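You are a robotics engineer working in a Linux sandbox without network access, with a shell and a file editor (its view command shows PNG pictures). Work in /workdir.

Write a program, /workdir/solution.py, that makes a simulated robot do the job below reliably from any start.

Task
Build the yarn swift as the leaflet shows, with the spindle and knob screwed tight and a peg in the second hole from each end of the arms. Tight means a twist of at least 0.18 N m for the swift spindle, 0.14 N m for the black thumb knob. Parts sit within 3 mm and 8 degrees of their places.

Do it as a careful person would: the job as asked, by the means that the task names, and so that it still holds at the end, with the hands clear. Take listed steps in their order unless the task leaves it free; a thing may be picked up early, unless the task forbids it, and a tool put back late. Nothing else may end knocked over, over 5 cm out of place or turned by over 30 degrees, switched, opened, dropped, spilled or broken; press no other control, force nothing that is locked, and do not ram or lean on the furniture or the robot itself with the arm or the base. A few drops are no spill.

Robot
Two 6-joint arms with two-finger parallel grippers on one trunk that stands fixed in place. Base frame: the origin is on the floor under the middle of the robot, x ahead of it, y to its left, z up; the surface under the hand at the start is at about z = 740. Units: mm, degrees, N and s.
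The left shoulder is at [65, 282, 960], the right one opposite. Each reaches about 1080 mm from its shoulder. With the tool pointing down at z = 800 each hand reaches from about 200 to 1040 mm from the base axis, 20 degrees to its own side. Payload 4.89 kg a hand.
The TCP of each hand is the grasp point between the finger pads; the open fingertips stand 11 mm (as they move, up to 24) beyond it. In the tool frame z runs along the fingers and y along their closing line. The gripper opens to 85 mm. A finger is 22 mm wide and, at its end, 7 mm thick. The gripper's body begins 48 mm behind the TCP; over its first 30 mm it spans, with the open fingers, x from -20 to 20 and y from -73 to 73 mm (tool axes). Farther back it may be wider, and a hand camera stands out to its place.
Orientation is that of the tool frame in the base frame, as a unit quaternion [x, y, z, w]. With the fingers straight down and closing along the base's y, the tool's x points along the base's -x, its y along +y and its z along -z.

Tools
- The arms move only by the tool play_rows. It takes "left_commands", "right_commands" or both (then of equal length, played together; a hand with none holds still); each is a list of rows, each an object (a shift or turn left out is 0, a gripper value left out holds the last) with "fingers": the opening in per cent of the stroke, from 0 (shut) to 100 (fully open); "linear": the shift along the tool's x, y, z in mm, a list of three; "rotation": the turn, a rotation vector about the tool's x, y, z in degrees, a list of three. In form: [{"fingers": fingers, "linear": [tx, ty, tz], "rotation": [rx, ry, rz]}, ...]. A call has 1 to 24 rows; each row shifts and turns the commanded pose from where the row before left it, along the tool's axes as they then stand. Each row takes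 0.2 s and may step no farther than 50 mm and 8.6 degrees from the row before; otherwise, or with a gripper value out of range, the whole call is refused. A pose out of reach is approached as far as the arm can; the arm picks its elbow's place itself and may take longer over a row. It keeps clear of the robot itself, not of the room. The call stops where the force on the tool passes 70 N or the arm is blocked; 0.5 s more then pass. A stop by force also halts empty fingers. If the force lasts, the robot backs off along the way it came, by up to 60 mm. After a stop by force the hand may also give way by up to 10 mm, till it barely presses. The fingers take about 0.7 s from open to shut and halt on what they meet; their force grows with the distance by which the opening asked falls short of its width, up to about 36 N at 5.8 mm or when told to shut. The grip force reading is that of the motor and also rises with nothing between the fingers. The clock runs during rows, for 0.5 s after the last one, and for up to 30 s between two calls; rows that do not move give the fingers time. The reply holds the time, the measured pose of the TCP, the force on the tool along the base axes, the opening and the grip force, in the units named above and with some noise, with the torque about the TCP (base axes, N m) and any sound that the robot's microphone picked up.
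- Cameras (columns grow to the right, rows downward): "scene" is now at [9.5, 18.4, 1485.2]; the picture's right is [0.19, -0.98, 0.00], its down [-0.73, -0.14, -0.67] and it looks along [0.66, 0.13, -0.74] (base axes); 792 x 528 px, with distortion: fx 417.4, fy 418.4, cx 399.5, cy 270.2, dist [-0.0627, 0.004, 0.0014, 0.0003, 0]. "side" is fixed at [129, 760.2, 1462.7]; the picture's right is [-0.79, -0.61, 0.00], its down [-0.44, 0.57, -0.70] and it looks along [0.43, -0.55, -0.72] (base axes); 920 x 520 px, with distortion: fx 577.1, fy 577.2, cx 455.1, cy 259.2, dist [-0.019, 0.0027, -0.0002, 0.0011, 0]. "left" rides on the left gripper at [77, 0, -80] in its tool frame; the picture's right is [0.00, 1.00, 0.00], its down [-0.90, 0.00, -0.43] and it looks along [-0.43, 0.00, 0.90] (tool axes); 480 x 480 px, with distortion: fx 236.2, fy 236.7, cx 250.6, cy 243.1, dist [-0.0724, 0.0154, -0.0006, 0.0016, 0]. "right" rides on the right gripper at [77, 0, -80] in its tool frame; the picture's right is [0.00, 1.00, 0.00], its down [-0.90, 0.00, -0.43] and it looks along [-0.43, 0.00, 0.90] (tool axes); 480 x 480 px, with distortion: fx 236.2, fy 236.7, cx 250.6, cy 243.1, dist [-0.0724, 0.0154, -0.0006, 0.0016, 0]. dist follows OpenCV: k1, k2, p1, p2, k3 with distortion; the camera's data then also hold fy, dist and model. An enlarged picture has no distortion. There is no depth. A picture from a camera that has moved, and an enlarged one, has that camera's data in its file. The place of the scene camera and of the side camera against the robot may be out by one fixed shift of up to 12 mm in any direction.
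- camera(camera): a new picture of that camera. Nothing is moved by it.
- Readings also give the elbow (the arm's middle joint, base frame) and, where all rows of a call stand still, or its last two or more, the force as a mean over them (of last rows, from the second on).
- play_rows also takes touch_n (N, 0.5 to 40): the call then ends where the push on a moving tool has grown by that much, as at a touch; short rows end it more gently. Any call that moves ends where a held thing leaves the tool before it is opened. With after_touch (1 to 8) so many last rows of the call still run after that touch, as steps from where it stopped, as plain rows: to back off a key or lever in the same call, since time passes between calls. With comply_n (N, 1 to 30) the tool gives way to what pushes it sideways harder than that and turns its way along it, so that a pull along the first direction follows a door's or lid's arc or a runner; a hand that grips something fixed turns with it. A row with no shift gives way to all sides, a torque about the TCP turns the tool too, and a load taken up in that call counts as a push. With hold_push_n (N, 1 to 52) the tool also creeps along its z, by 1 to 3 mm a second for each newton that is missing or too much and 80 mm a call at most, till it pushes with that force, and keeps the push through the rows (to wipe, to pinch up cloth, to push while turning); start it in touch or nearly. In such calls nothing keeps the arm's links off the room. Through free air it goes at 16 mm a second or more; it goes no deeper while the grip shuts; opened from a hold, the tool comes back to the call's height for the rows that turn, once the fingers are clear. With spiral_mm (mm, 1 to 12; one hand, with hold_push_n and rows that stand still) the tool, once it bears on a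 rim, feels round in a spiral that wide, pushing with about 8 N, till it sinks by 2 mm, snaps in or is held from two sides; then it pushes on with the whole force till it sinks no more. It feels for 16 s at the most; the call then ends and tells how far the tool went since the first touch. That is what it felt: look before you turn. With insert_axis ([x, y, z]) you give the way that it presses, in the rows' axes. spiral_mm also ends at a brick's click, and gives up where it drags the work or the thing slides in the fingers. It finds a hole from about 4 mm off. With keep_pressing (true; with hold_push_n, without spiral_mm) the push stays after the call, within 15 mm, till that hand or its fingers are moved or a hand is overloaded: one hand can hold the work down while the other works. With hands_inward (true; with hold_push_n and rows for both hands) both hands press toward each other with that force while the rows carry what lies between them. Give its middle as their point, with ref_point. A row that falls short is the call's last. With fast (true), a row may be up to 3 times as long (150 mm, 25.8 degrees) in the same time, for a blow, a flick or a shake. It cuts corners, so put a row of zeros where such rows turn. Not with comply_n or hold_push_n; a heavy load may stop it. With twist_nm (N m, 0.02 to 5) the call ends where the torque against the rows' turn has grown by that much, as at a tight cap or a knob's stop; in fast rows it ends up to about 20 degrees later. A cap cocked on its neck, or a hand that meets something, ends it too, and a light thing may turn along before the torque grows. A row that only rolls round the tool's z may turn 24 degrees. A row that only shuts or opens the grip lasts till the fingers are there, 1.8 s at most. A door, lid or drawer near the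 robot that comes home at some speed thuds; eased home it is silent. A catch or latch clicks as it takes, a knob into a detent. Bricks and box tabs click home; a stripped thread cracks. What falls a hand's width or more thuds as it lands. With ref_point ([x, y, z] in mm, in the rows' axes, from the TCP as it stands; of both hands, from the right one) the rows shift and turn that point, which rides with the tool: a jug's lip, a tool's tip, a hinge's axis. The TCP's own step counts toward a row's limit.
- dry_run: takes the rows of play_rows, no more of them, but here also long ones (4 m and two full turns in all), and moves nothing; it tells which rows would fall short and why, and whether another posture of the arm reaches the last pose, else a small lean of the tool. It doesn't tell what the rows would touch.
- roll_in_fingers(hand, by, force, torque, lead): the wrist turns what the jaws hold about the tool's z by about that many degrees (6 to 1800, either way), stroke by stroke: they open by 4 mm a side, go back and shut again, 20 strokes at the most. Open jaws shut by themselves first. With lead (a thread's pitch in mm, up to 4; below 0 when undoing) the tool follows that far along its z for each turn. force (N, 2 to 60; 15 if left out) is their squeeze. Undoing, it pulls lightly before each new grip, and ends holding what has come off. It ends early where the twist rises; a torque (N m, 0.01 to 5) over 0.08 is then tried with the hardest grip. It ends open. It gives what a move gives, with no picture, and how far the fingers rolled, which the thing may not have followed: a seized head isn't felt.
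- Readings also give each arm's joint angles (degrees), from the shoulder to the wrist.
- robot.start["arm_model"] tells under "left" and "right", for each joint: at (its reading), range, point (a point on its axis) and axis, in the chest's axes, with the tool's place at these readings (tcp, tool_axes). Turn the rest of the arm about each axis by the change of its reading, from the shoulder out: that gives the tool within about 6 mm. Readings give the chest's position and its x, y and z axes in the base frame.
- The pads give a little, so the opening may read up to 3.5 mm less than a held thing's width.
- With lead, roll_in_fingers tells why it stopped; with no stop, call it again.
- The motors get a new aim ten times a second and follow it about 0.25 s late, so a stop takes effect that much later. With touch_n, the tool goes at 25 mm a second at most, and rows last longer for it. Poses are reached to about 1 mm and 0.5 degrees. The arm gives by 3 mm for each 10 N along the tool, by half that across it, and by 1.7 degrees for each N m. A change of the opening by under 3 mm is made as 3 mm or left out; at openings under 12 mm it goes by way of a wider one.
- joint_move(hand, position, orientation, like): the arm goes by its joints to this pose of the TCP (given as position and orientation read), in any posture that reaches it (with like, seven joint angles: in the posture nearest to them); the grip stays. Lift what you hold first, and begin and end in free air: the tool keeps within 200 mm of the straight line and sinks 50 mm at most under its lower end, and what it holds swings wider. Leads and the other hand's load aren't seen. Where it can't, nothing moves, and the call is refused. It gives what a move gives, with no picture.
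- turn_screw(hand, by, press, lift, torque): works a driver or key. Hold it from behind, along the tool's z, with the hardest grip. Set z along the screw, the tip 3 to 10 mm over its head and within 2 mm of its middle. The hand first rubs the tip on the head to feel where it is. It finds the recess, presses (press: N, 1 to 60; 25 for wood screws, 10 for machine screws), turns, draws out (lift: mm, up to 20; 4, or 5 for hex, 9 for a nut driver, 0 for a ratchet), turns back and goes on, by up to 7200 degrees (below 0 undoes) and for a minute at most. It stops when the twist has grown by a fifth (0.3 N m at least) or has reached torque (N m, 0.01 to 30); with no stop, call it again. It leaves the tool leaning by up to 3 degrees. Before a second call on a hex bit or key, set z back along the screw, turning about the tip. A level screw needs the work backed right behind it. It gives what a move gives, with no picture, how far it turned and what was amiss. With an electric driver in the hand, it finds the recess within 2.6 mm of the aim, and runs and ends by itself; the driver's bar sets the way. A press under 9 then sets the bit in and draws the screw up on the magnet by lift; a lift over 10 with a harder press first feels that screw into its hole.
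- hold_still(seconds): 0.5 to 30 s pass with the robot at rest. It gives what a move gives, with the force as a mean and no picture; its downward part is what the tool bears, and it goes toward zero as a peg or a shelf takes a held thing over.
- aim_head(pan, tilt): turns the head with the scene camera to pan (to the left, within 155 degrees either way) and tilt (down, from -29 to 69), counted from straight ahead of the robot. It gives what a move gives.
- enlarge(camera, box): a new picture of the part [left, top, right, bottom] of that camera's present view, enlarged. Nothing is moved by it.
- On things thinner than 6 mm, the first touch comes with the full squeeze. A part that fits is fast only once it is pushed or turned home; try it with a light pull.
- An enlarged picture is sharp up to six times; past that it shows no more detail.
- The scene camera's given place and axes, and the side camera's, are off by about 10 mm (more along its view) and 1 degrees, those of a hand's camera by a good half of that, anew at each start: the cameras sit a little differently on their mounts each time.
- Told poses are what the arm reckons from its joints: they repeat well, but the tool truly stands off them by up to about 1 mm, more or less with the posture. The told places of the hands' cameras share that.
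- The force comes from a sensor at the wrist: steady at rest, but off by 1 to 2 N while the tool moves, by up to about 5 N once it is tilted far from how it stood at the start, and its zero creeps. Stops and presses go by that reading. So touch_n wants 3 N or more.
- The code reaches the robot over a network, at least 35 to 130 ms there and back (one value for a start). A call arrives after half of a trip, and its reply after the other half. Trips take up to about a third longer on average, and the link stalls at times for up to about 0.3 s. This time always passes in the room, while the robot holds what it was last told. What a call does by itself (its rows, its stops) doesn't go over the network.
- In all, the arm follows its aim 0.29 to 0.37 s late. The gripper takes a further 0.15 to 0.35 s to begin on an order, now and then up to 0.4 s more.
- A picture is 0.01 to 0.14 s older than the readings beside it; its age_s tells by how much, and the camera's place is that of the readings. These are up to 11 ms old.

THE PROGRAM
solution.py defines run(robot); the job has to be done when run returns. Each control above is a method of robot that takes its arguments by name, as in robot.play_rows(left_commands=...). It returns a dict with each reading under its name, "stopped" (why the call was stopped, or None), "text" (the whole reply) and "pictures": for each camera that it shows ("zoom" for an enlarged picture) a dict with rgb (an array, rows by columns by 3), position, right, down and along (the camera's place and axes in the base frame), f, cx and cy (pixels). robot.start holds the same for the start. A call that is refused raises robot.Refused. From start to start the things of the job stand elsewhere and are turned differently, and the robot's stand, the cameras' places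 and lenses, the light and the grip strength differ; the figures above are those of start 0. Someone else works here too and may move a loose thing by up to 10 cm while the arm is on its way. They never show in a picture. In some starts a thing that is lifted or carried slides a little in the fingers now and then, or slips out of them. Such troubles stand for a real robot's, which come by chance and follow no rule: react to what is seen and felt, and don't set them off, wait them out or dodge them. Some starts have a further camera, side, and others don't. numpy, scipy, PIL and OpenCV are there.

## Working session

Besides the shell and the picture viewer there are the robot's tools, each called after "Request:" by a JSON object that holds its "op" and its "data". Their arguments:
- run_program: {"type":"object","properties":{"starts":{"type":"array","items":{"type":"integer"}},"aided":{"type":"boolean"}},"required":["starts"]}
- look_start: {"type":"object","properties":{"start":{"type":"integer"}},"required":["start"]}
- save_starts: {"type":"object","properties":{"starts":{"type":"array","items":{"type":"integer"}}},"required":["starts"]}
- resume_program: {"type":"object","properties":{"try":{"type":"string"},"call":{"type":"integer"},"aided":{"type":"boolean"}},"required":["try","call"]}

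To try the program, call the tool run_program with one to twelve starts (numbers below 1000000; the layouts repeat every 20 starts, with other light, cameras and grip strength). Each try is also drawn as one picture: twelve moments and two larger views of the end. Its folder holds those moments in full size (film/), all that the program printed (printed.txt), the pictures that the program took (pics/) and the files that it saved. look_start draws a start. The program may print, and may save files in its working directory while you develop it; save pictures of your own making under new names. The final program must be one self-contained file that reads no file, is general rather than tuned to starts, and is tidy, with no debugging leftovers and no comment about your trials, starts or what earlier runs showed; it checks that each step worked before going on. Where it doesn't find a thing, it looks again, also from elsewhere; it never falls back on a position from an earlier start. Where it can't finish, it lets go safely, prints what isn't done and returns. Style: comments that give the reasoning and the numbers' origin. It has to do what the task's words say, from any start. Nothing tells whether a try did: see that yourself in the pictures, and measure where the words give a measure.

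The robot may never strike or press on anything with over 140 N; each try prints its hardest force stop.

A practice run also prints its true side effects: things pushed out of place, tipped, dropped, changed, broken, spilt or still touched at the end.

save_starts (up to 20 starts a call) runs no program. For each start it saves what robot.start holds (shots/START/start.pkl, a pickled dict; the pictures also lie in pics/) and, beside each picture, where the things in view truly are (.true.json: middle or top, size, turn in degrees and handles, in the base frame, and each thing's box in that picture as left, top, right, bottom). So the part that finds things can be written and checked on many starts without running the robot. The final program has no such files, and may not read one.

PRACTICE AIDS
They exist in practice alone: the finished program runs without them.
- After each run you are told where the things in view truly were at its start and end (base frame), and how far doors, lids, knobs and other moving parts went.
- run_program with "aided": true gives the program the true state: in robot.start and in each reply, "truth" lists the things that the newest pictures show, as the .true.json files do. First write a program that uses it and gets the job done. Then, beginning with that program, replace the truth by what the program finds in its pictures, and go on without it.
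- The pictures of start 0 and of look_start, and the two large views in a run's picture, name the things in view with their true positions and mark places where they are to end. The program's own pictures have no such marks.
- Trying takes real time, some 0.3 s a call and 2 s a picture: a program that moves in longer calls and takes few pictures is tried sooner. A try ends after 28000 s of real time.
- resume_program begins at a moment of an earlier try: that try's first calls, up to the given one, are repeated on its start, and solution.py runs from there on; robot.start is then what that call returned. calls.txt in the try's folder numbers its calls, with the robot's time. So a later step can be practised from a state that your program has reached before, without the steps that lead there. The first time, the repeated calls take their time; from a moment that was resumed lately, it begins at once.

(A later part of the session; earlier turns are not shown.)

```bash
cd /workdir && cat src/f_job.py
```

```text
# ------------------------------------------------------------------ building

# Heights of the parts' undersides in the finished swift: sums of the parts'
# heights, the half-laps sharing one level.
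SEATS = {part: TABLE + height for part, height in (
    (NOTCHED_FOOT, 0), (CROSS_FOOT, 0), (SPINDLE, 2), (SPACER, 40), (RING, 62),
    (PALE_ARM, 71), (DARK_ARM, 71), (WASHER, 89), (KNOB, 99), (PEG, 73))}
FEET_TOP, ARMS_TOP, ROD_TOP = TABLE + 24, TABLE + 89, TABLE + 110

# How each part goes in, in heights of its underside: where it meets the swift,
# where it is safely engaged and would fall home by itself, and how low it is
# carried.  mark is the feature aimed at, and touch the force that ends the way.
Way = namedtuple("Way", "mouth engaged end mark touch")
WAYS = {part: Way(ROD_TOP, ROD_TOP - 8, SEATS[part], ROD_TIP, 5) for part in (SPACER, RING, PALE_ARM, WASHER)}
WAYS[CROSS_FOOT] = Way(FEET_TOP, FEET_TOP - 15, SEATS[CROSS_FOOT], None, 5)
WAYS[DARK_ARM] = Way(ROD_TOP, ROD_TOP - 17, SEATS[DARK_ARM], ROD_TIP, 5)  # its bore begins 9 up, over its notch
WAYS[SPINDLE] = Way(FEET_TOP, FEET_TOP - 7, SEATS[SPINDLE] + 5, FOOT_HOLE, 4)
WAYS[KNOB] = Way(ROD_TOP, ROD_TOP - 1.5, SEATS[KNOB] + 6.5, ROD_TIP, 4)
WAYS[PEG] = Way(ARMS_TOP, ARMS_TOP - 12, SEATS[PEG] + 1.5, PEG_HOLE, 3)

# Both threads (M6 and M8) take six turns.  The twist aimed at is about twice
# the task's figure, since the wrist's reading includes friction.  The base holds
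# 0.034 N m on the table for each newton of weight and press, which sets the press.
Thread = namedtuple("Thread", "pitch needed aim press")
THREADS = {SPINDLE: Thread(1.0, 0.18, 0.40, 10.0), KNOB: Thread(1.25, 0.14, 0.29, 5.0)}
TURNS = 6
STROKE_YAWS = 145.0, -120.0  # keeps the last joint inside its range of 175 either way


class Builder(Bench):
    """Puts the swift together."""

    stuck = None              # the pose of a part that has stopped short on the swift
    side_error = np.zeros(3)  # by how much the waiting left camera is off at the swift

    # ---- the place to build on

    def choose_site(self):
        """The place on the bare table with the most room for the cross of arms."""
        foot = self.loose[NOTCHED_FOOT][0]
        view, _ = self.survey(self.left, (min(foot.p[0], 650) - 20, foot.p[1], TABLE + 400), BARS)
        free = look_up(view.mask("table"), view.project(self.GROUND)) > 0.5
        # The foot's own place counts as free, with the strip that its height hides.
        u, v, _ = np.moveaxis(np.abs(foot.inverse().points(self.GROUND)), 2, 0)
        free |= (u < NOTCHED_FOOT.length / 2 + 18) & (v < NOTCHED_FOOT.width / 2 + 16)
        # Lying diagonally, the cross needs the least width between the boards.
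        span = int(PALE_ARM.length / 2 / np.sqrt(2) / self.CELL)
        cross = np.eye(2 * span + 1, dtype=np.uint8)
        room = cv2.erode(room_in(free, self.CELL), cross | cross[::-1])
        # 25 mm of room is a must and 60 is plenty; in between, room is traded
        # for the right hand's reach, which ends near 880.
        far = np.linalg.norm((self.GROUND - self.right.base)[..., :2], axis=-1)
        merit = (3 * np.minimum(room, 25) + 0.3 * np.minimum(room, 60) + 0.05 * room
                 - 0.5 * np.maximum(far - 800, 0) - 0.06 * np.linalg.norm(self.GROUND - [520, 0, TABLE], axis=-1))
        best = np.unravel_index(merit.argmax(), merit.shape)
        if room[best] < 15:
            raise Trouble("there is no room on the table to build")
        return self.GROUND[best]

    # ---- the swift so far

    def note(self, part, pose):
        """Records a part in the swift; all the others share its axis."""
        self.built[part] = pose
        for other, known in self.built.items():
            self.built[other] = Pose(at_height(pose.p, known.p[2]), known.R)

    def check(self, hand, part, spread=8.0, spin=8.0):
        """Measures a part of the swift again in its seat; tells whether it is there."""
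        known = self.built[part]
        pose, quality = fit(part, [hand.view_of(part, known)], known,
                            (spread, spread, 0, 0, 0, 0 if part.round else spin), effort=int(300 * spread))
        if quality > GOOD:
            self.note(part, pose)
        return quality > GOOD

    def look_over(self, hand, part):
        """Looks at a part of the swift from above, and from farther if it has shifted."""
        for height, spread, spin in ((110, 8, 8), (220, 30, 45)):
            self.hover(hand, Pose(self.built[part].points(Z * part.height) + [45, 0, height], downward()))
            if self.check(hand, part, spread, spin):
                return True
        return False

    def follow_feet(self):
        """Notes how far the feet have turned along with a screw, which is clockwise."""
        foot = self.built[NOTCHED_FOOT]
        pose, quality = fit(NOTCHED_FOOT, [self.left.view(foot.p, 330)], foot @ upright((0, 0, 0), -35),
                            (5, 5, 0, 0, 0, 42), effort=6000)
        if quality > 0.25:
            for part, across in ((NOTCHED_FOOT, 0), (CROSS_FOOT, 90)):
                self.built[part] = upright(foot.p, pose.yaw + across)

    def is_seated(self, part, seat, slack=3.0):
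        """Whether two views show a part in its seat; if so, it is recorded there."""
        hand, lean = self.hand_for(part), 0 if part.round else 6
        self.built[part] = seat
        for _ in range(2):
            known = self.built[part].shifted(Z * 3)
            pose, quality = fit(part, self.stereo(hand, part, known), known,
                                (8, 8, 11, lean, lean, lean), effort=6000)
            if quality > GOOD or not self.look_over(hand, part):
                break
        del self.built[part]
        if quality <= GOOD:
            return False
        askew = not part.round and abs(wrap(pose.yaw - seat.yaw, 180)) > 4.5
        if abs(pose.p[2] - seat.p[2]) > slack or pose.tilt > 5.5 or askew:
            self.stuck = pose
            return False
        self.note(part, upright(at_height(pose.p, seat.p[2]), pose.yaw))
        return True

    # ---- setting parts in

    def watch(self, hole, mark):
        """Measures the lower end of a held spindle or peg from the side.

        The hand's own camera cannot tell a tilt toward itself from a slide.  The
        left camera can; it is first lined up on the hole, which cancels its errors.
        """
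        hand, side = self.right, self.left.view(hole.p + Z * 30, 110)
        seen, quality = fit(mark, [side], hole, (6, 6, 0, 0, 0, 0), Pose(hole.p, side.camera.R), effort=1500)
        if quality > 0.45:
            self.side_error = seen.p - hole.p
        side.camera = side.camera.shifted(-self.side_error)
        pose, quality = fit(hand.part.lower_end(42), [side], hand.load, (7, 0, 9, 0, 6, 0),
                            Pose(hand.load.p, hand.pose.R), effort=6000)
        if quality > 0.4:
            hand.held = hand.pose.inverse() @ pose

    def aim(self, hand, below, goal):
        """The held part's pose in the mouth, from a last look; None if the swift has shifted."""
        part, way = hand.part, WAYS[hand.part]
        hand.measure_grip()
        if not part.tall and not self.check(hand, below):
            return None
        mouth = Pose(at_height(goal().p, way.mouth), goal().R)
        if way.mark:
            spread = 6 if part.tall else 2.5
            seen, quality = fit(way.mark, [hand.view(mouth.p, 60)], mouth, (spread, spread, 0, 0, 0, 0), effort=1200)
            if quality < 0.5:
                return None if part.tall else mouth
            mouth = seen
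            if part.tall:
                self.watch(mouth, way.mark)
        return mouth

    def approach(self, hand, below, goal, yaw, shift, spin=0.0):
        """Lines the held part up just over its mouth; goal() is reckoned from the part `below`."""
        part = hand.part
        # A disc or a bar is first held to one side, where it does not hide its target.
        aside = turn(Z * yaw) @ ([0, 0, 0] if part.tall else [45, 0, 0] if part.round else [0, 55, 0])
        for _ in range(4):
            over = Pose(at_height(goal().p, WAYS[part].mouth + 25) + aside, goal().R)
            self.hover(hand, hand.holding_pose(over, yaw))
            mouth = self.aim(hand, below, goal)
            if mouth:
                mouth = mouth.shifted(shift) @ upright((0, 0, 0), spin)
                hand.go(hand.holding_pose(mouth.shifted(Z * 15), yaw))
                hand.land(mouth.p + Z * 8)
                return
            if not self.look_over(hand, below):
                raise GiveUp(f"the {below.name} is no longer in its place")
        raise Trouble(f"the place for the {part.name} cannot be made out")

    def insert(self, part, below, goal, yaw=0.0):
        """Lowers the held part into the swift under a touch guard."""
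        hand, way = self.hand_for(part), WAYS[part]
        # Should it meet the rim, it tries round about; the first steps lie
        # along the tool's x, in which the camera judges the part least well.
        for dx, dy, spin in ((0, 0, 0), (0, 0, 0), (1.5, 0, 1), (-1.5, 0, -1), (0, 1.5, 0), (0, -1.5, 0),
                             (3, 0, 2), (-3, 0, -2)):
            self.approach(hand, below, goal, yaw, turn(Z * yaw) @ [dx, dy, 0], spin)
            # Slowly through the mouth and onto the seat; a disc goes faster in between.
            for z, step in ((way.mouth - 6, 1.2), (way.end + 4, 4.0 if part.round else 1.2), (way.end, 1.0)):
                z = max(z, way.end)
                if hand.load.p[2] > z + 0.8 and hand.lower(z, step, touch_n=way.touch):
                    break
            if hand.load.p[2] < way.engaged:
                return
            print(f"the {part.name} stopped {hand.load.p[2] - way.end:.0f} mm short; trying again")
            hand.lower(way.mouth + 14, 3.0)
        raise Trouble(f"the {part.name} does not go in")

    def insert_peg(self, arm, end, yaw):
        """Eases the held peg all the way into its hole.

        The loose arms tip under 0.6 N at the hole, far below any touch guard, and
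        a jolt shakes the other pegs out.  So the peg is not dropped in, and goes
        down in short steps with the force read at rest after each.  It is aimed
        a little outward: a tipping arm moves its hole that way, and frees itself.
        """
        hand, way = self.right, WAYS[PEG]
        shift = self.built[arm].R @ X * end * 0.5
        for _ in range(8):
            self.approach(hand, arm, lambda: self.hole(arm, end), yaw, shift)
            hand.lower(way.mouth, 1.5)
            free = hand.feel()
            for z in way.mouth - np.array([2, 3.3, 4.6, 6.5, 9, 12, way.mouth - way.end]):
                touched = hand.lower(z, 0.7, touch_n=way.touch)
                push = hand.feel() - free
                if touched or np.linalg.norm(push[:2]) > 0.7 or push[2] > 1.1:
                    break
            else:
                return
            print("the peg rubs in its hole; trying again")
            hand.lower(way.mouth + 2, 0.7)
            hand.lower(way.mouth + 14, 4.0)
            shift = shift + 0.7 * unit(push * [1, 1, 0])
        raise Trouble("the peg does not go in")

    def attempt(self, part, place, is_there, lean=0.0):
        """Fetches a part, places it and looks for it in its place, anew after any trouble."""
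        hand = self.hand_for(part)
        for _ in range(8):
            stuck, self.stuck, carried = self.stuck, None, False
            try:
                if stuck:
                    grasps = self.standing_grasps(part, stuck, lean)
                    self.pick(hand, part, stuck, self.plan_grasp(hand, part, stuck, grasps))
                else:
                    self.fetch(part, lean)
                carried = True
                place()
            except Trouble as trouble:
                print(f"{trouble}; starting this step again")
                if isinstance(trouble, Slipped):
                    self.lost[part] = self.working.pose.p
                self.recover(self.working)
                self.use(hand)
            if carried or stuck:
                left_at = hand.pose.p
                if is_there():
                    return
                print(f"the {part.name} is not in its place")
                self.lost.setdefault(part, left_at)
        raise GiveUp(f"the {part.name} could not be fitted")

    def recover(self, hand):
        """Puts back what the hand still holds, and raises the hand."""
        part = hand.part
        try:
            if part:
                hand.go(hand.pose.shifted(Z * 15), 5.0)
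                self.set_down(hand, *hand.origin)
                self.note_loose(part, hand.origin[0])
        except Trouble as trouble:
            print(trouble)
        hand.open(hand.width + 14)
        hand.go(Pose(at_height(hand.pose.p, max(hand.pose.p[2], TABLE + 230)), hand.pose.R), 20.0)

    def retry(self, action):
        for _ in range(4):
            try:
                return action()
            except Trouble as trouble:
                print(f"{trouble}; trying again")
                last = trouble
        raise GiveUp(str(last))

    # ---- screwing

    def run_down(self, part, turns):
        """Spins a screw down in strokes of the wrist until it seats, in about that many turns.

        The twist stop of 0.07 N m lies under the 0.1 at which the thin rod slips
        in the fingers.
        """
        hand, pitch, (width, (level,)) = self.right, THREADS[part].pitch, GRIPS[part]

        def grip(turned):
            z = SEATS[part] + pitch * max(turns - turned, 0) + level + reach(width)
            return Pose(at_height(self.built[part].p, z), downward(yaw_of(hand.pose)))

        hand.open(width + 20)
        self.travel(hand, Pose(at_height(self.built[part].p, ROD_TOP + 60), downward()))
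        if hand.go(grip(0), 4.0, touch_n=6):
            raise Trouble(f"the fingers cannot get round the {part.name}")
        turned = 0.0
        while turned < turns + 1.5:
            hand.go(grip(turned), 5.0)
            hand.play(hand.roll(STROKE_YAWS[0]) + [{}, {"fingers": 0}])
            if abs(hand.width - width) > 3:
                raise Trouble(f"the {part.name} is not between the fingers")
            # Half a millimetre more than the thread's lead keeps about 2 N on it.
            hand.play([{"linear": [0, 0, 0.75 * pitch + 0.5]}])
            # A stop takes 0.3 s, so the last strokes are slow; one that comes
            # well before the seat can be there is only a jolt.
            last = turned > turns - 1.0
            for _ in range(3):
                stopped = hand.play(hand.roll(STROKE_YAWS[1], 11.5 if last else 23), twist_nm=0.07 if last else 0.12)
                stroke = (STROKE_YAWS[0] - yaw_of(hand.pose)) / 360
                seated = stopped and turned + stroke > turns - 0.15
                if seated or not stopped:
                    break
            turned += max(stroke, 0.3)
            hand.open(width + 12)
            if seated:
                break
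        self.lift_off()

    def lift_off(self):
        """Raises the open right hand over the rod and turns it back."""
        hand = self.right
        hand.go(Pose(at_height(hand.pose.p, ROD_TOP + 55), hand.pose.R), 20.0)
        hand.go(Pose(hand.pose.p, downward(yaw_of(hand.pose))))
        hand.play(hand.roll(0.0))

    def tighten(self, part):
        """Twists a seated screw tight while pressing the base down; returns the twist."""
        hand, thread, known = self.right, THREADS[part], self.built[part]
        if part is SPINDLE:
            # By its knurled collar; the hand leans so that the rod passes the palm.
            # The fingers' lower corners are then 3.5 mm over the feet.
            width, centre, pitch, inset, give = 25.2, known.points(Z * 36), -25, 6.5, 2.2
        else:
            width, centre, pitch, inset, give = 30, known.points(Z * 10), 0, 6.0, 3.0
        tool = backed(Pose(centre, downward(90, pitch)), reach(width) - inset)
        hand.open(width + 16)
        self.travel(hand, Pose(at_height(tool.p, ROD_TOP + 45), tool.R))
        hand.settle(tool.shifted(Z * 20))
        if hand.go(tool, 3.0, touch_n=6):
            raise Trouble(f"the fingers cannot get round the {part.name}")
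        force, torque = np.mean([(hand.feel(), hand.torque) for _ in range(2)], axis=0)
        hand.shut()
        twists, best, total = [0.0], 0.0, 0.0
        # It ends at the aim; or if nothing resists; or once the fingers slip round,
        # whereby they creep down and would come to rub on what lies below.
        while best < thread.aim and total < (66 if best > 0.09 else 24) and hand.pose.p[2] > tool.p[2] - give:
            missing = np.clip(thread.press - (hand.force - force)[2], -6, 8)
            # The arm yields 0.3 mm a newton along the tool and half that across it.
            press = {"linear": (np.array([0.15, 0.15, 0.3]) * (hand.pose.R.T @ (-Z * missing))).tolist()}
            angle = 0 if missing > 4 and len(twists) < 4 else 3 if max(twists[-2:]) > 0.1 else 6
            hand.play([press] + (hand.swing(centre, -angle) if angle else []) + [{}] * 3)
            lever = np.cross(hand.pose.p - centre, hand.force - force) / 1000
            twists.append(float((hand.torque - torque + lever)[2]))
            best, total = max(best, np.mean(twists[-2:])), total + angle
        hand.open(width + 16)
        self.lift_off()
        return best

    # ---- the leaflet's steps

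    def lay_foot(self):
        """The notched foot goes to a clear place, notch up; it also serves to calibrate the cameras."""
        hand = self.left
        self.survey(self.right, (600, -250, TABLE + 440), SMALL)
        # The foot may lie on a board or on the table, so its height is in doubt at first.
        self.retry(lambda: self.calibrate(hand, self.find(NOTCHED_FOOT), 6.0))
        self.find(NOTCHED_FOOT)
        site = self.retry(self.choose_site)

        def place():
            yaw = 45.0 if yaw_of(hand.pose) > 0 else -45.0
            # Across first and round afterward, so that its ends sweep over bare table.
            self.travel(hand, hand.pose.shifted((site - hand.load.p) * [1, 1, 0]))
            hand.measure_grip()
            self.set_down(hand, upright(site, yaw), yaw)

        def is_there():
            seated = self.is_seated(NOTCHED_FOOT, upright(site, 45.0 if hand.origin[1] > 0 else -45.0))
            if seated and np.linalg.norm(self.built[NOTCHED_FOOT].p - site) > 10:
                del self.built[NOTCHED_FOOT]
            return NOTCHED_FOOT in self.built

        self.attempt(NOTCHED_FOOT, place, is_there)
        for hand in (self.right, self.left):
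            self.note(NOTCHED_FOOT, self.retry(lambda: self.calibrate(hand, self.built[NOTCHED_FOOT], 0.5)))

    def stack(self, part, below, along=None, across=0.0):
        """Sets a part onto the swift; a bar lies along or across the bar `along`."""
        def goal():
            return upright(at_height(self.built[below].p, SEATS[part]), self.built[along].yaw + across if along else 0)

        def place():
            self.insert(part, below, goal, 0.0 if part.round else wrap(goal().yaw, 180))
            self.let_go(self.hand_for(part))

        self.attempt(part, place, lambda: self.is_seated(part, goal()))

    def screw_in(self, part, below):
        hand, thread = self.right, THREADS[part]

        def home():
            return upright(at_height(self.built[below].p, SEATS[part]))

        def place():
            nonlocal turns
            # The spindle is held square to the left camera; the knob so that a long stroke follows.
            self.insert(part, below, home, 0.0 if part is SPINDLE else 120.0)
            # The thread is started before letting go, by a short stroke if the hand is slanted.
            start = yaw_of(hand.pose)
            angle = -45 if hand.pose.tilt < 155 else STROKE_YAWS[1] - start
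            hand.play(hand.swing(hand.load.p, angle, sink=0.5 - thread.pitch * angle / 240), twist_nm=0.3)
            turns = TURNS - (start - yaw_of(hand.pose)) / 360
            self.let_go(hand)
            self.lift_off()

        turns = TURNS
        self.attempt(part, place, lambda: self.is_seated(part, home().shifted(Z * turns * thread.pitch), slack=5.0))
        self.note(part, upright(at_height(self.built[part].p, SEATS[part])))
        for tries in range(6):
            try:
                if turns:
                    self.run_down(part, turns)
                twist = self.tighten(part) if self.look_over(hand, part) else 0.0
                self.follow_feet()
                # Weak fingers slip before the aim; after a second go, a fifth to spare will do.
                if twist > (1.2 if tries else 1.6) * thread.needed and self.is_seated(part, home()):
                    print(f"the {part.name} is tight at {twist:.2f} N m")
                    return
                print(f"the {part.name} is not tight yet")
                turns = 0.0 if 0.12 < twist and not self.stuck else 0.2
            except Trouble as trouble:
                print(f"{trouble}; trying again")
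                self.recover(hand)
                turns = min(turns, 2.0)
            self.built.setdefault(part, home())
            self.stuck = None
            self.look_over(hand, part)
        raise GiveUp(f"the {part.name} does not come tight")

    def look_over_arms(self):
        if not (self.look_over(self.right, DARK_ARM) and self.look_over(self.right, PALE_ARM)):
            raise GiveUp("the arms are no longer in their place")

    def square_arms(self):
        """Swings the arms back over the feet, as in the leaflet, if tightening has turned them."""
        hand = self.right
        for _ in range(3):
            self.look_over_arms()
            arm = self.built[PALE_ARM]
            angle = wrap(self.built[NOTCHED_FOOT].yaw - arm.yaw, 180)
            if abs(angle) < 3:
                return
            # By the end nearest the hand's shoulder, between two holes and 5 mm above its underside.
            ends = [arm @ upright((0, 0, 0), spin) for spin in (0, 90, 180, 270)]
            end = min(ends, key=lambda pose: np.linalg.norm(pose.points(X * 100) - hand.base))
            tool = backed(Pose(end.points([111, 0, 5]), downward(wrap(end.yaw, 180))), reach(PALE_ARM.width))
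            hand.open(PALE_ARM.width + 16)
            self.travel(hand, tool.shifted(Z * 35))
            if not hand.go(tool, 4.0, touch_n=5):
                hand.shut()
                hand.play(hand.swing(arm.p, angle, step=2.0))
                hand.open(PALE_ARM.width + 16)
                for part in (PALE_ARM, DARK_ARM):
                    self.built[part] = self.built[part] @ upright((0, 0, 0), angle)
            hand.go(hand.pose.shifted(Z * 50))
        self.look_over_arms()

    def hole(self, arm, end):
        return upright(at_height(self.built[arm].points(X * end * SECOND_HOLE), SEATS[PEG]))

    def peg_is_in(self, arm, end):
        """Whether a peg stands down in that hole; if so, it is recorded.

        The left camera looks first; where something is in its way, the right one.
        """
        hole = self.pegs[arm, end] = self.hole(arm, end)
        view = self.left.view(hole.points(Z * 65), 150)
        pose, quality = fit(PEG, [view], hole.shifted(self.side_error), (7, 14, 0, 0, 0, 4),
                            Pose(hole.p, view.camera.R), effort=4000)
        if quality < 0.5 or abs(pose.p[2] - self.side_error[2] - hole.p[2]) > 2.5:
            pose, quality = fit(PEG, self.stereo(self.right, PEG, hole), hole, (12, 12, 16, 0, 0, 0), effort=5000)
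            if quality < 0.45 or pose.p[2] - hole.p[2] > 3:
                self.stuck = pose if quality > 0.45 else None
                del self.pegs[arm, end]
        return (arm, end) in self.pegs

    def set_peg(self, arm, end):
        hand = self.right
        # For a hole beyond the reach of an upright hand the fingers point outward.
        tool = Pose(self.hole(arm, end).p + Z * 125, downward())
        excess = np.linalg.norm(hand.overreach(tool))
        lean = min(np.degrees(excess / 200), 32.0)
        yaw = heading(tool.p - hand.base) if excess else 0.0

        def place():
            self.insert_peg(arm, end, yaw)
            self.let_go(hand)

        self.attempt(PEG, place, lambda: self.peg_is_in(arm, end), lean)

    def set_pegs(self):
        """The holes farthest from the pegs' board come first, so that no peg is passed over."""
        self.square_arms()
        holes = [(arm, end) for arm in (PALE_ARM, DARK_ARM) for end in (1, -1)]
        holes.sort(key=lambda hole: -self.hole(*hole).p @ [0.3, 1, 0])
        for _ in range(4):
            for hole in holes:
                if hole not in self.pegs:
                    self.set_peg(*hole)
            self.look_over_arms()
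            self.park(self.right)
            if all([self.peg_is_in(*hole) for hole in holes]):
                return
            self.stuck, self.lost[PEG] = None, self.built[KNOB].p
        raise GiveUp("not all pegs stay in their holes")

    def steps(self):
        return [("lay the notched foot", self.lay_foot),
                ("fit the cross foot", lambda: self.stack(CROSS_FOOT, NOTCHED_FOOT, NOTCHED_FOOT, 90)),
                ("screw in the spindle", lambda: self.screw_in(SPINDLE, CROSS_FOOT)),
                ("slide on the spacer", lambda: self.stack(SPACER, SPINDLE)),
                ("slide on the nylon ring", lambda: self.stack(RING, SPACER)),
                ("slide on the pale arm", lambda: self.stack(PALE_ARM, RING, NOTCHED_FOOT)),
                ("fit the dark arm", lambda: self.stack(DARK_ARM, PALE_ARM, PALE_ARM, 90)),
                ("slide on the washer", lambda: self.stack(WASHER, DARK_ARM)),
                ("screw on the knob", lambda: self.screw_in(KNOB, WASHER)),
                ("set the four pegs", self.set_pegs)]


def run(robot):
    builder = Builder(robot)
    steps = builder.steps()
    for number, (name, step) in enumerate(steps):
        try:
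            step()
            print(f"done: {name}")
        except (GiveUp, Trouble, robot.Refused) as reason:
            print(f"stopped, because {reason}")
            print("not done: " + "; ".join(later[0] for later in steps[number:]))
            break
    for hand in (builder.right, builder.left):
        try:
            builder.recover(hand)
            builder.park(hand)
        except (Trouble, robot.Refused) as reason:
            print(f"the {hand.side} hand stays where it is, because {reason}")
```

```bash
cd /workdir && cat src/e_bench.py
```

```text
# ------------------------------------------------------- finding and picking

BARS = (NOTCHED_FOOT, CROSS_FOOT, PALE_ARM, DARK_ARM)
SMALL = (SPINDLE, PEG, SPACER, RING, WASHER, KNOB)
TOPPLING = (SPINDLE, PEG, SPACER, KNOB)  # these can come to rest on their sides
BOARD = 6.0     # thickness of the parts boards
SOCKETED = 7.0  # height at which spindle and pegs stand in their sockets
GOOD = 0.33     # least quality of a true fit; clutter reaches about 0.25
LIKELY = 0.27   # in a whole picture a true part has a merit of 0.3 to 0.8 ...
POSSIBLE = 0.15  # ... and less only in shadow or half hidden

# Width at the place gripped, and heights of the fingertips above the part's
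# underside, the best first.  Flat parts are taken nearly to the ground, since
# they may slide; spindle and pegs so that their tops stay clear of the palm.
GRIPS = {NOTCHED_FOOT: (40, (4, 11)), CROSS_FOOT: (40, (4, 11)),
         PALE_ARM: (34, (2.5, 7, 10)), DARK_ARM: (34, (2.5, 7, 10)),
         SPACER: (34, (6,)), RING: (42, (1.5,)), WASHER: (24, (1.5,)), KNOB: (30, (4,)),
         SPINDLE: (8, (50,)), PEG: (15.5, (46,))}
# A bar is held just beside its notch (half a notch 20.5, half a finger 11 and
# 4.5 to spare), which leaves its middle hole in plain view of the camera.
BESIDE_NOTCH = 36.0
# A lying part is taken at this pitch and stands after a quarter turn, at -38.
# Both keep the hand and its camera 25 mm or more over the table.
SLANT = 52.0


def on_side(part, centre, direction):
    """The pose of a round part that lies with its top toward `direction`."""
    return Pose(centre, turn(Z * direction) @ turn(Y * 90)).moved(-Z * part.height / 2)


def room_in(free, cell):
    """For each cell of a map, its distance from the nearest one that is not free."""
    free = cv2.morphologyEx(free.astype(np.uint8), cv2.MORPH_CLOSE, np.ones((3, 3)))
    free[[0, -1]] = free[:, [0, -1]] = 0
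    return cv2.distanceTransform(free, cv2.DIST_L2, 5) * cell


class Bench:
    """Knows where the things on the table are, and fetches them."""

    CELL = 4.0
    GROUND = np.stack(np.meshgrid(np.arange(250, 1050, CELL), np.arange(-750, 650, CELL), [TABLE],
                                  indexing="ij"), axis=-1)[:, :, 0]

    def __init__(self, robot):
        self.left, self.right = Hand(robot, "left"), Hand(robot, "right")
        self.loose = {part: [] for part in BARS + SMALL}  # last seen poses
        self.built = {}    # parts in the swift
        self.pegs = {}     # pegs in the swift, by hole
        self.sockets = []  # the sockets that have been emptied
        self.lost = {}     # the places over which parts left the fingers unplanned
        self.working = None

    def hand_for(self, part):
        return self.right if part.round else self.left

    def other(self, hand):
        return self.left if hand is self.right else self.right

    def fixed(self):
        """What stays where it is, as (part, pose)."""
        return (list(self.built.items()) + [(PEG, pose) for pose in self.pegs.values()]
                + [(SOCKET, pose) for pose in self.sockets])

    def things(self):
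        return self.fixed() + [(part, pose) for part, poses in self.loose.items() for pose in poses]

    # ---- moving about

    def obstacles(self, but=None):
        return np.vstack([pose.points(part.body()) for part, pose in self.things() if pose is not but] + [[0, 0, 0]])

    def travel(self, hand, target):
        """Up, across and down, no higher than it takes to clear all by 12 mm."""
        points, boxes = self.obstacles(), hand.boxes()

        def clear(start, end):
            return all(clearance(pose, boxes, points) > 12 for pose in between(start, end, 15.0))

        if not clear(hand.pose, target):
            for z in max(hand.pose.p[2], target.p[2]) + np.arange(0, 300, 10):
                start, end = (Pose(at_height(pose.p, z), pose.R) for pose in (hand.pose, target))
                if clear(start, end):
                    break
            for pose, low in ((start, hand.pose), (end, target)):
                if z > low.p[2] + 1:
                    hand.go(pose)
        hand.go(target)

    def hover(self, hand, target):
        """Travels to a pose for looking, drawn within reach and raised until it is clear."""
        points, boxes = self.obstacles(), hand.boxes()
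        target = target.shifted(-hand.overreach(target))
        while clearance(target, boxes, points) < 14:
            target = target.shifted(Z * 5)
        self.travel(hand, target)

    def park(self, hand):
        """Out to its own side, above everything, and out of the other's way."""
        self.travel(hand, Pose(np.array([450.0, hand.outward * 480, TABLE + 270]), downward()))

    def use(self, hand):
        """Moves the other hand aside.  The left one waits where it sees the swift from the side."""
        if hand is self.working:
            return
        self.park(self.other(hand))
        if hand is self.right and NOTCHED_FOOT in self.built:
            # Pitched like this, its own fingers hide nothing up to the pegs' tops.
            axes, camera = downward(-90, -45), self.built[NOTCHED_FOOT].p + [0, 450, 330]
            self.left.open()
            self.travel(self.left, Pose(camera - axes @ self.left.eye.p, axes))
        self.working = hand

    # ---- finding

    def survey(self, hand, place, parts):
        """Looks down from `place` and notes where those parts lie."""
        self.use(hand)
        hand.open()
        self.hover(hand, Pose(np.array(place, float), downward()))
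        view, seen = hand.view(), {}
        for part, pose in self.fixed():
            view.blank(part, pose)
        for part in parts:
            if part in self.built:
                continue
            level = TABLE + (SOCKETED if part.tall else BOARD / 2) + part.height / 2
            spread = (4, 4, 0, 0, 0, 0) if part.tall else (4, 4, 4, 15, 15, 0) if part.round else (8, 6, 6, 0, 3, 3)
            seen[part] = self.sift(part, spot(part, view, level, spread, count=8 if part in (PEG, KNOB) else 4))
            likely = [pose for merit, pose in seen[part] if merit > LIKELY]
            if likely:
                self.loose[part] = likely[:4 - len(self.pegs) if part is PEG else 1]
        return view, seen

    def sift(self, part, sightings):
        """Drops faint sightings, and those of a knob that are really of a black socket."""
        sockets = self.sockets + self.loose[PEG] + self.loose[SPINDLE] if part is KNOB else []
        return [(merit, pose) for merit, pose in sightings if merit > POSSIBLE
                and all(np.linalg.norm((middle(part, pose).p - socket.p)[:2]) > 21 for socket in sockets)]

    def spot_fallen(self, part, view):
        """Sightings of a part on its side, or on top of something else."""
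        for other, pose in self.things():
            if other is not part:
                view.blank(other, pose)
        found = []
        if part in TOPPLING:
            spread = (4, 4, 8, 6, 14, 0) if part.tall else (4, 4, 4, 15, 15, 0)
            found += spot(part, view, TABLE + BOARD + part.width / 2, spread, lying=True, count=8)
        if not part.tall:
            spread = (4, 4, 14, 25, 25, 0) if part.round else (14, 8, 20, 10, 14, 4)
            for level in (25, 55, 85):
                found += spot(part, view, TABLE + level + part.height / 2, spread, count=2)
        return self.sift(part, found)

    def lookouts(self, part):
        """Hands and places to look from: where it fell, over the parts last seen, then all over.

        The camera sees from 20 degrees behind the vertical to 37 ahead, so the
        hand stands short of the farthest part.
        """
        own = self.hand_for(part)
        if part in self.lost:
            yield own, at_height(self.lost[part], TABLE + 330)
        known = np.array([pose.p for other in (SMALL if part.round else BARS) for pose in self.loose[other]])
        if len(known):
            far, centre = known[:, 0].max(), (known.min(0) + known.max(0)) / 2
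            if part.round:
                yield own, (min(far - 105, centre[0] + 40), centre[1], TABLE + 330)
            else:
                yield own, (centre[0], centre[1], TABLE + 400)
        for hand in (own, self.other(own)):
            for x, y, z in ((600, 250, 440), (480, -150, 340), (720, -150, 340), (720, 100, 340),
                            (480, 100, 340), (480, 420, 340), (720, 400, 340)):
                yield hand, (x, hand.outward * y, TABLE + z)

    def stereo(self, hand, part, guess):
        """Two pictures from either side of a part, 130 mm apart."""
        yaw = 0.0 if part.round else wrap(guess.yaw, 180)
        standing = part.tall and guess.tilt < 45
        top = guess.points(Z * part.height) if standing else middle(part, guess).p + Z * 10
        sides = [top + turn(Z * yaw) @ [30, side, 70 if standing else 120] for side in (65, -65)]
        views = []
        for place in sorted(sides, key=lambda p: np.linalg.norm(p - hand.pose.p)):
            self.hover(hand, Pose(place, downward(yaw)))
            views.append(hand.view_of(part, guess))
        return views

    def inspect(self, hand, part, guess, fallen=False):
        """The pose of a loose part from close by, or None if it is not there."""
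        views, centre = self.stereo(hand, part, guess), middle(part, guess).p
        level = upright(centre - Z * part.height / 2, guess.yaw)
        fits = []
        if part.tall and guess.tilt < 45:
            fits.append(fit(part, views, level, (10, 10, 9, 0, 0, 0)))
        elif not part.tall:  # it may lean over a board's edge: a disc by up to 25 degrees
            spread = (12, 12, 8, 30, 30, 0) if part.round else (10, 10, 9, 15, 5, 4)
            fits.append(fit(part, views, level, spread, effort=5000))
            if fallen and guess.tilt < 45:
                fits += [fit(part, views, guess, np.add(spread, (4, 4, 14, 0, 0, 0)), effort=15000) for _ in range(3)]
        if fallen and part in TOPPLING and (guess.tilt > 45 or not part.tall):
            for offset in (0, 180, 0, 180) if part.tall else range(0, 360, 45):
                way = on_side(part, centre, heading(guess.axis) + offset)
                spread = (16, 12, 16, 10, 20, 0) if part.tall else (12, 12, 12, 28, 15, 0)
                fits.append(fit(part.bare, views, way, spread, middle(part, way), effort=8000))
        pose, quality = max(fits, key=lambda pair: pair[1])
        if quality < GOOD:
            return None
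        if fallen and part is KNOB and pose.tilt < 45:
            top = about_middle(part, pose, X * 180)
            if fit(KNOB_BORE, views, top, (2, 2, 2, 0, 0, 0), effort=300)[1] > 0.55:
                return top
        # The way it must be resting tells its height better than the pictures do.
        height = pose.p[2] - TABLE
        # A narrow bar's roll is judged less well than its slope.
        slope, roll = np.degrees(np.abs(pose.R[2, :2]))
        if (pose.tilt < 8 if part.round else slope < 1.8 and roll < 4.5) and height < SOCKETED + 3:
            rest = 0 if height < BOARD / 2 else SOCKETED if part.tall else BOARD
            return upright(at_height(pose.points(Z * part.height), TABLE + rest), pose.yaw)
        return pose

    def note_loose(self, part, pose):
        others = [other for other in self.loose[part] if part is PEG and np.linalg.norm(other.p - pose.p) > 25]
        self.loose[part] = [pose] + others

    def find(self, part):
        """Looks for a part from one place after another, the likeliest sightings first."""
        empty = []
        for number, (hand, place) in enumerate(self.lookouts(part)):
            fallen = part in self.lost or number >= 2
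            view, seen = self.survey(hand, place, SMALL if part.round else BARS)
            sightings = [(merit, pose) for merit, pose in seen[part] if merit > (POSSIBLE if fallen else LIKELY)]
            if part is PEG:  # those nearest the swift first, while there is room beside it
                sightings = [(merit + (2 + pose.p[1] / 300) * (merit > 0.45), pose) for merit, pose in sightings]
            if fallen:
                sightings += self.spot_fallen(part, view)
            tries = 0
            for _, guess in sorted(sightings, key=lambda pair: -pair[0]):
                centre = middle(part, guess).p
                if tries == 3 or any(np.linalg.norm(centre - p) < 12 for p in empty):
                    continue
                pose = self.inspect(hand, part, guess, fallen)
                if pose:
                    self.note_loose(part, pose)
                    return pose
                empty.append(centre)
                tries += 1
        raise GiveUp(f"the {part.name} is nowhere to be seen")

    def calibrate(self, hand, foot, doubt):
        """Finds the camera's mounting error from six views of the foot's hole.

        Turning the hand separates a shift of the camera from the hole's place;
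        pitching it and changing the distance separate a turn from a shift.
        """
        notch = Z * NOTCHED_FOOT.height / 2
        self.use(hand)
        hand.open()
        self.hover(hand, Pose(foot.points(notch) + [50, 0, 230], downward()))
        foot, quality = fit(NOTCHED_FOOT, [hand.view()], foot, (30, 30, 0, 0, 0, 6), effort=6000)
        if quality < GOOD:
            raise Trouble("the notched foot is not where it was")
        hole, height, views, marks = foot.points(notch), foot.points(notch)[2], [], []
        for yaw, pitch, offset in ((0, 0, (50, 0, 230)), (0, 20, (100, 70, 150)), (0, -20, (-40, -70, 150)),
                                   (-50, 0, (40, 0, 140)), (55, 0, (10, 0, 140)), (110, 0, (60, 0, 140))):
            yaw *= -hand.outward
            self.hover(hand, Pose(hole + turn(Z * yaw) @ offset, downward(yaw, pitch)))
            view = hand.view(hole, 90)
            mark, _ = fit(FOOT_HOLE, [view], upright(hole), (24, 24, 0, 0, 0, 0), effort=5000)
            mark, quality = fit(FOOT_HOLE, [view], mark, (2, 2, 12, 0, 0, 0), Pose(mark.p, view.camera.R), effort=300)
            if quality < 0.55:
                raise Trouble("the foot's hole was not seen")
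            views.append(view)
            marks.append(np.array(view.project(mark.p)))
            hand.mount, hole, misses = solve_mount(views, marks, height, doubt)
        # A foot that lay still leaves 0.1 to 0.6 mm.
        if misses.max() > 1.2:
            hand.mount = np.zeros(6)
            raise Trouble("the foot moved while the camera was calibrated")
        return upright(at_height(hole, height) - notch, foot.yaw)

    # ---- picking

    def standing_grasps(self, part, pose, lean=0.0):
        """Ways to take a part that is the right way up, as (cost, pose of the fingertips, margin).

        lean is the least angle by which the fingers are to point away from the camera.
        """
        width, levels = GRIPS[part]
        if part.round:
            pitches = (-lean, -lean - 10) if part.tall else (0, 10, -10, 20, -20)
            ways = [(abs(pitch + lean) / 6, Z * 0, yaw, pitch) for yaw in range(-180, 180, 10) for pitch in pitches]
            margins = (9,) if part.tall else (8, 5)
        else:
            ways = [(0.0, turn(Z * yaw) @ X * BESIDE_NOTCH, yaw, 0) for yaw in (0, 180)]
            margins = (6, 4, 2.5)
        for cost, place, yaw, pitch in ways:
            for level in levels:
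                # Pitched fingers dip one corner, so they are held that much higher.
                tips = pose @ Pose(place + Z * (level + 11 * np.sin(np.radians(abs(pitch)))), downward(yaw, pitch))
                corners = tips.points([[x, y * (width / 2 + 12), 0] for x in (-11, 11) for y in (-1, 1)])
                if corners[:, 2].min() > TABLE + 0.7:
                    for margin in margins:
                        yield cost + (level - levels[0]) / 3 + (margins[0] - margin) / 3, tips, margin

    def fallen_grasps(self, part, pose, slanted):
        """Ways to take a round part on its side or its head: slanted, or else from above."""
        floor = max(pose.points(part.body())[:, 2].min(), TABLE)
        # Along a spindle or peg, the first stretch leaves its lower end in view.
        stations = (60, 50, 72, 84) + (() if slanted else (30, 97)) if part.tall else (part.height / 2,)
        direction = heading(pose.axis)
        if pose.tilt > 135:
            ways = [(0, yaw) for yaw in range(-120, 121, 15)]
        else:  # taken askew, a long part turns into line as the fingers shut
            ways = [(abs(skew) / 8, direction + skew + back) for back in ((0,) if slanted else (0, 180))
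                    for skew in ((0, 20, -20) if part.tall and not slanted else (0,))]
        for rank, station in enumerate(stations):
            for cost, yaw in ways:
                for pitch in (SLANT,) if slanted else (0, 15, -15, 30, -30):
                    tips = backed(Pose(pose.points(Z * station), downward(yaw, pitch)), -1.5 if slanted else -7)
                    tips = tips.shifted(Z * max(floor + 1.2 + 11 * np.sin(np.radians(abs(pitch))) - tips.p[2], 0))
                    for margin in (9,) if cost else (8, 4):
                        yield cost + rank + abs(pitch) / 15 + abs(8 - margin) / 3, tips, margin

    def plan_grasp(self, hand, part, pose, grasps):
        """The plainest grasp in reach with room round the hand, as (tool pose, opening); else None."""
        width, points = GRIPS[part][0], self.obstacles(but=pose)
        points = points[(np.linalg.norm(points - pose.p, axis=1) < 350) | (points[:, 2] == 0)]
        enough, options = 8.0 if part.round else 3.0, []
        for cost, tips, margin in grasps:
            tool, opening = backed(tips, reach(width)), width + 2 * margin
            excess = np.linalg.norm(hand.overreach(tool))
            if abs(yaw_of(tool)) <= 125 and excess < 12:
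                room = min(clearance(tool, hand_boxes(opening), points), enough)
                if room > -2:  # the boxes are that much larger than the hand
                    options.append((1.5 * room - cost - abs(yaw_of(tool)) / 60 - excess / 3, tool, opening))
        return max(options, key=lambda option: option[0])[1:] if options else None

    def pick(self, hand, part, pose, grasp):
        if grasp is None:
            raise Trouble(f"the {part.name} lies so that it cannot be taken")
        (tool, opening), standing = grasp, pose.tilt < 45
        self.use(hand)
        # The hand first stops with its fingertips 16 mm over the part ...
        top = pose.points(part.body())[:, 2].max()
        approach = (top + 16 - tool.points(Z * reach(opening))[2]) / -tool.axis[2]
        hand.open(opening)
        self.travel(hand, backed(tool, approach))
        # ... and looks once more, in case the part has been moved meanwhile.
        seen, quality = fit(part if standing else part.bare, [hand.view_of(part, pose)], pose,
                            (5, 5, 0, 0, 0, 0 if part.round and standing else 2),
                            upright(middle(part, pose).p), effort=1000)
        if quality < GOOD:
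            raise Trouble(f"the {part.name} is no longer where it was seen")
        tool = seen @ pose.inverse() @ tool
        hand.settle(backed(tool, approach))
        if hand.go(backed(tool, 7), 5.0, touch_n=6) or hand.go(tool, 1.5, touch_n=6):
            # A stop just short is at the board, on which the part then rests as well.
            if np.linalg.norm(hand.pose.p - tool.p) > (4 if standing else 7):
                hand.go(backed(tool, approach))
                raise Trouble(f"the fingers met something beside the {part.name}")
        hand.shut()
        if abs(hand.width - GRIPS[part][0]) > 3:
            hand.open(opening)
            hand.go(backed(tool, approach))
            raise Trouble(f"the fingers missed the {part.name}")
        hand.part, hand.held, hand.origin = part, hand.pose.inverse() @ seen, (seen, yaw_of(tool))
        self.loose[part] = [other for other in self.loose[part] if other is not pose]
        if part.tall and standing and abs(pose.p[2] - TABLE - SOCKETED) < 0.1:
            self.sockets.append(upright(at_height(pose.p, TABLE + BOARD)))
        else:
            self.lost.pop(part, None)
        hand.go(hand.pose.shifted(Z * (40 if standing else 80)), 10.0)

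    def let_go(self, hand):
        """Opens the fingers and draws them off the part."""
        part = hand.part
        top = hand.load.points(part.body())[:, 2].max()
        hand.open(max(part.width, hand.width) + 14)
        hand.go(hand.pose.shifted(Z * max(20, top + 42 - hand.pose.p[2])), 20.0)

    def set_down(self, hand, goal, yaw):
        """Sets the held part on the ground at `goal`, and lets go."""
        tool = hand.holding_pose(goal, yaw)
        self.travel(hand, tool.shifted(Z * 30))
        if not hand.go(tool.shifted(Z * 9), 5.0, touch_n=5):
            hand.go(tool.shifted(-Z * 4), 1.0, touch_n=4)
        self.let_go(hand)

    def clear_place(self, hand):
        """A flat, bare place in reach of that hand, with nothing tall where the slanted right hand goes."""
        wish = self.built[NOTCHED_FOOT].p + ([-30, -330, 0] if hand is self.right else [-150, -250, 0])
        view, _ = self.survey(self.right, at_height(wish, TABLE + 330), SMALL)
        tall = self.obstacles()
        tall = tall[tall[:, 2] > TABLE + 35][::8]
        options = []
        for surface, ground in (("table", self.GROUND), ("board", self.GROUND + Z * BOARD)):
            room = room_in(look_up(view.mask(surface), view.project(ground)) > 0.5, self.CELL)
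            for place, space in zip(ground[room > 25], room[room > 25]):
                way = tall - place
                blocked = ((np.abs(way[:, 0]) < 90) & (way[:, 1] > -260) & (way[:, 1] < 90)).any()
                blocked |= np.linalg.norm(place - hand.base) > 850
                options.append((min(space, 70) - 0.08 * np.linalg.norm(place - wish) - 100 * blocked, place))
        if not options:
            raise Trouble("there is no room to lay a part down")
        return max(options, key=lambda option: option[0])[1]

    def fetch(self, part, lean):
        """Takes up a part so that it can be held upright.

        One that has fallen over is laid in a clear place with its top to the
        right, taken there at a slant and given a quarter turn.  One that is on
        its head takes two such turns.  What has rolled out of the right hand's
        reach is brought to the clear place by the left one.
        """
        own, place = self.hand_for(part), None
        for _ in range(6):
            pose = self.find(part)
            standing = pose.tilt < 45
            ready = (place is not None and not standing and np.linalg.norm(middle(part, pose).p - place) < 70
                     and pose.axis[1] < -0.85)
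            for hand in (own, self.left):
                grasp = self.plan_grasp(hand, part, pose, self.standing_grasps(part, pose, lean) if standing
                                        else self.fallen_grasps(part, pose, ready or pose.tilt > 135))
                if grasp:
                    break
            final = hand is own and (standing or ready and part.tall)
            if grasp and not final and place is None:
                place = self.clear_place(hand)
                self.note_loose(part, pose)
            self.pick(hand, part, pose, grasp)
            if final:
                return
            if standing or ready:
                self.set_down(hand, upright(place), 0.0)
            else:
                lying = on_side(part, place + Z * part.width / 2, -90)
                self.set_down(hand, lying, -90.0 if hand.held.axis[0] < 0 else 90.0)
            self.lost[part] = place
        raise Trouble(f"the {part.name} cannot be stood up")
```

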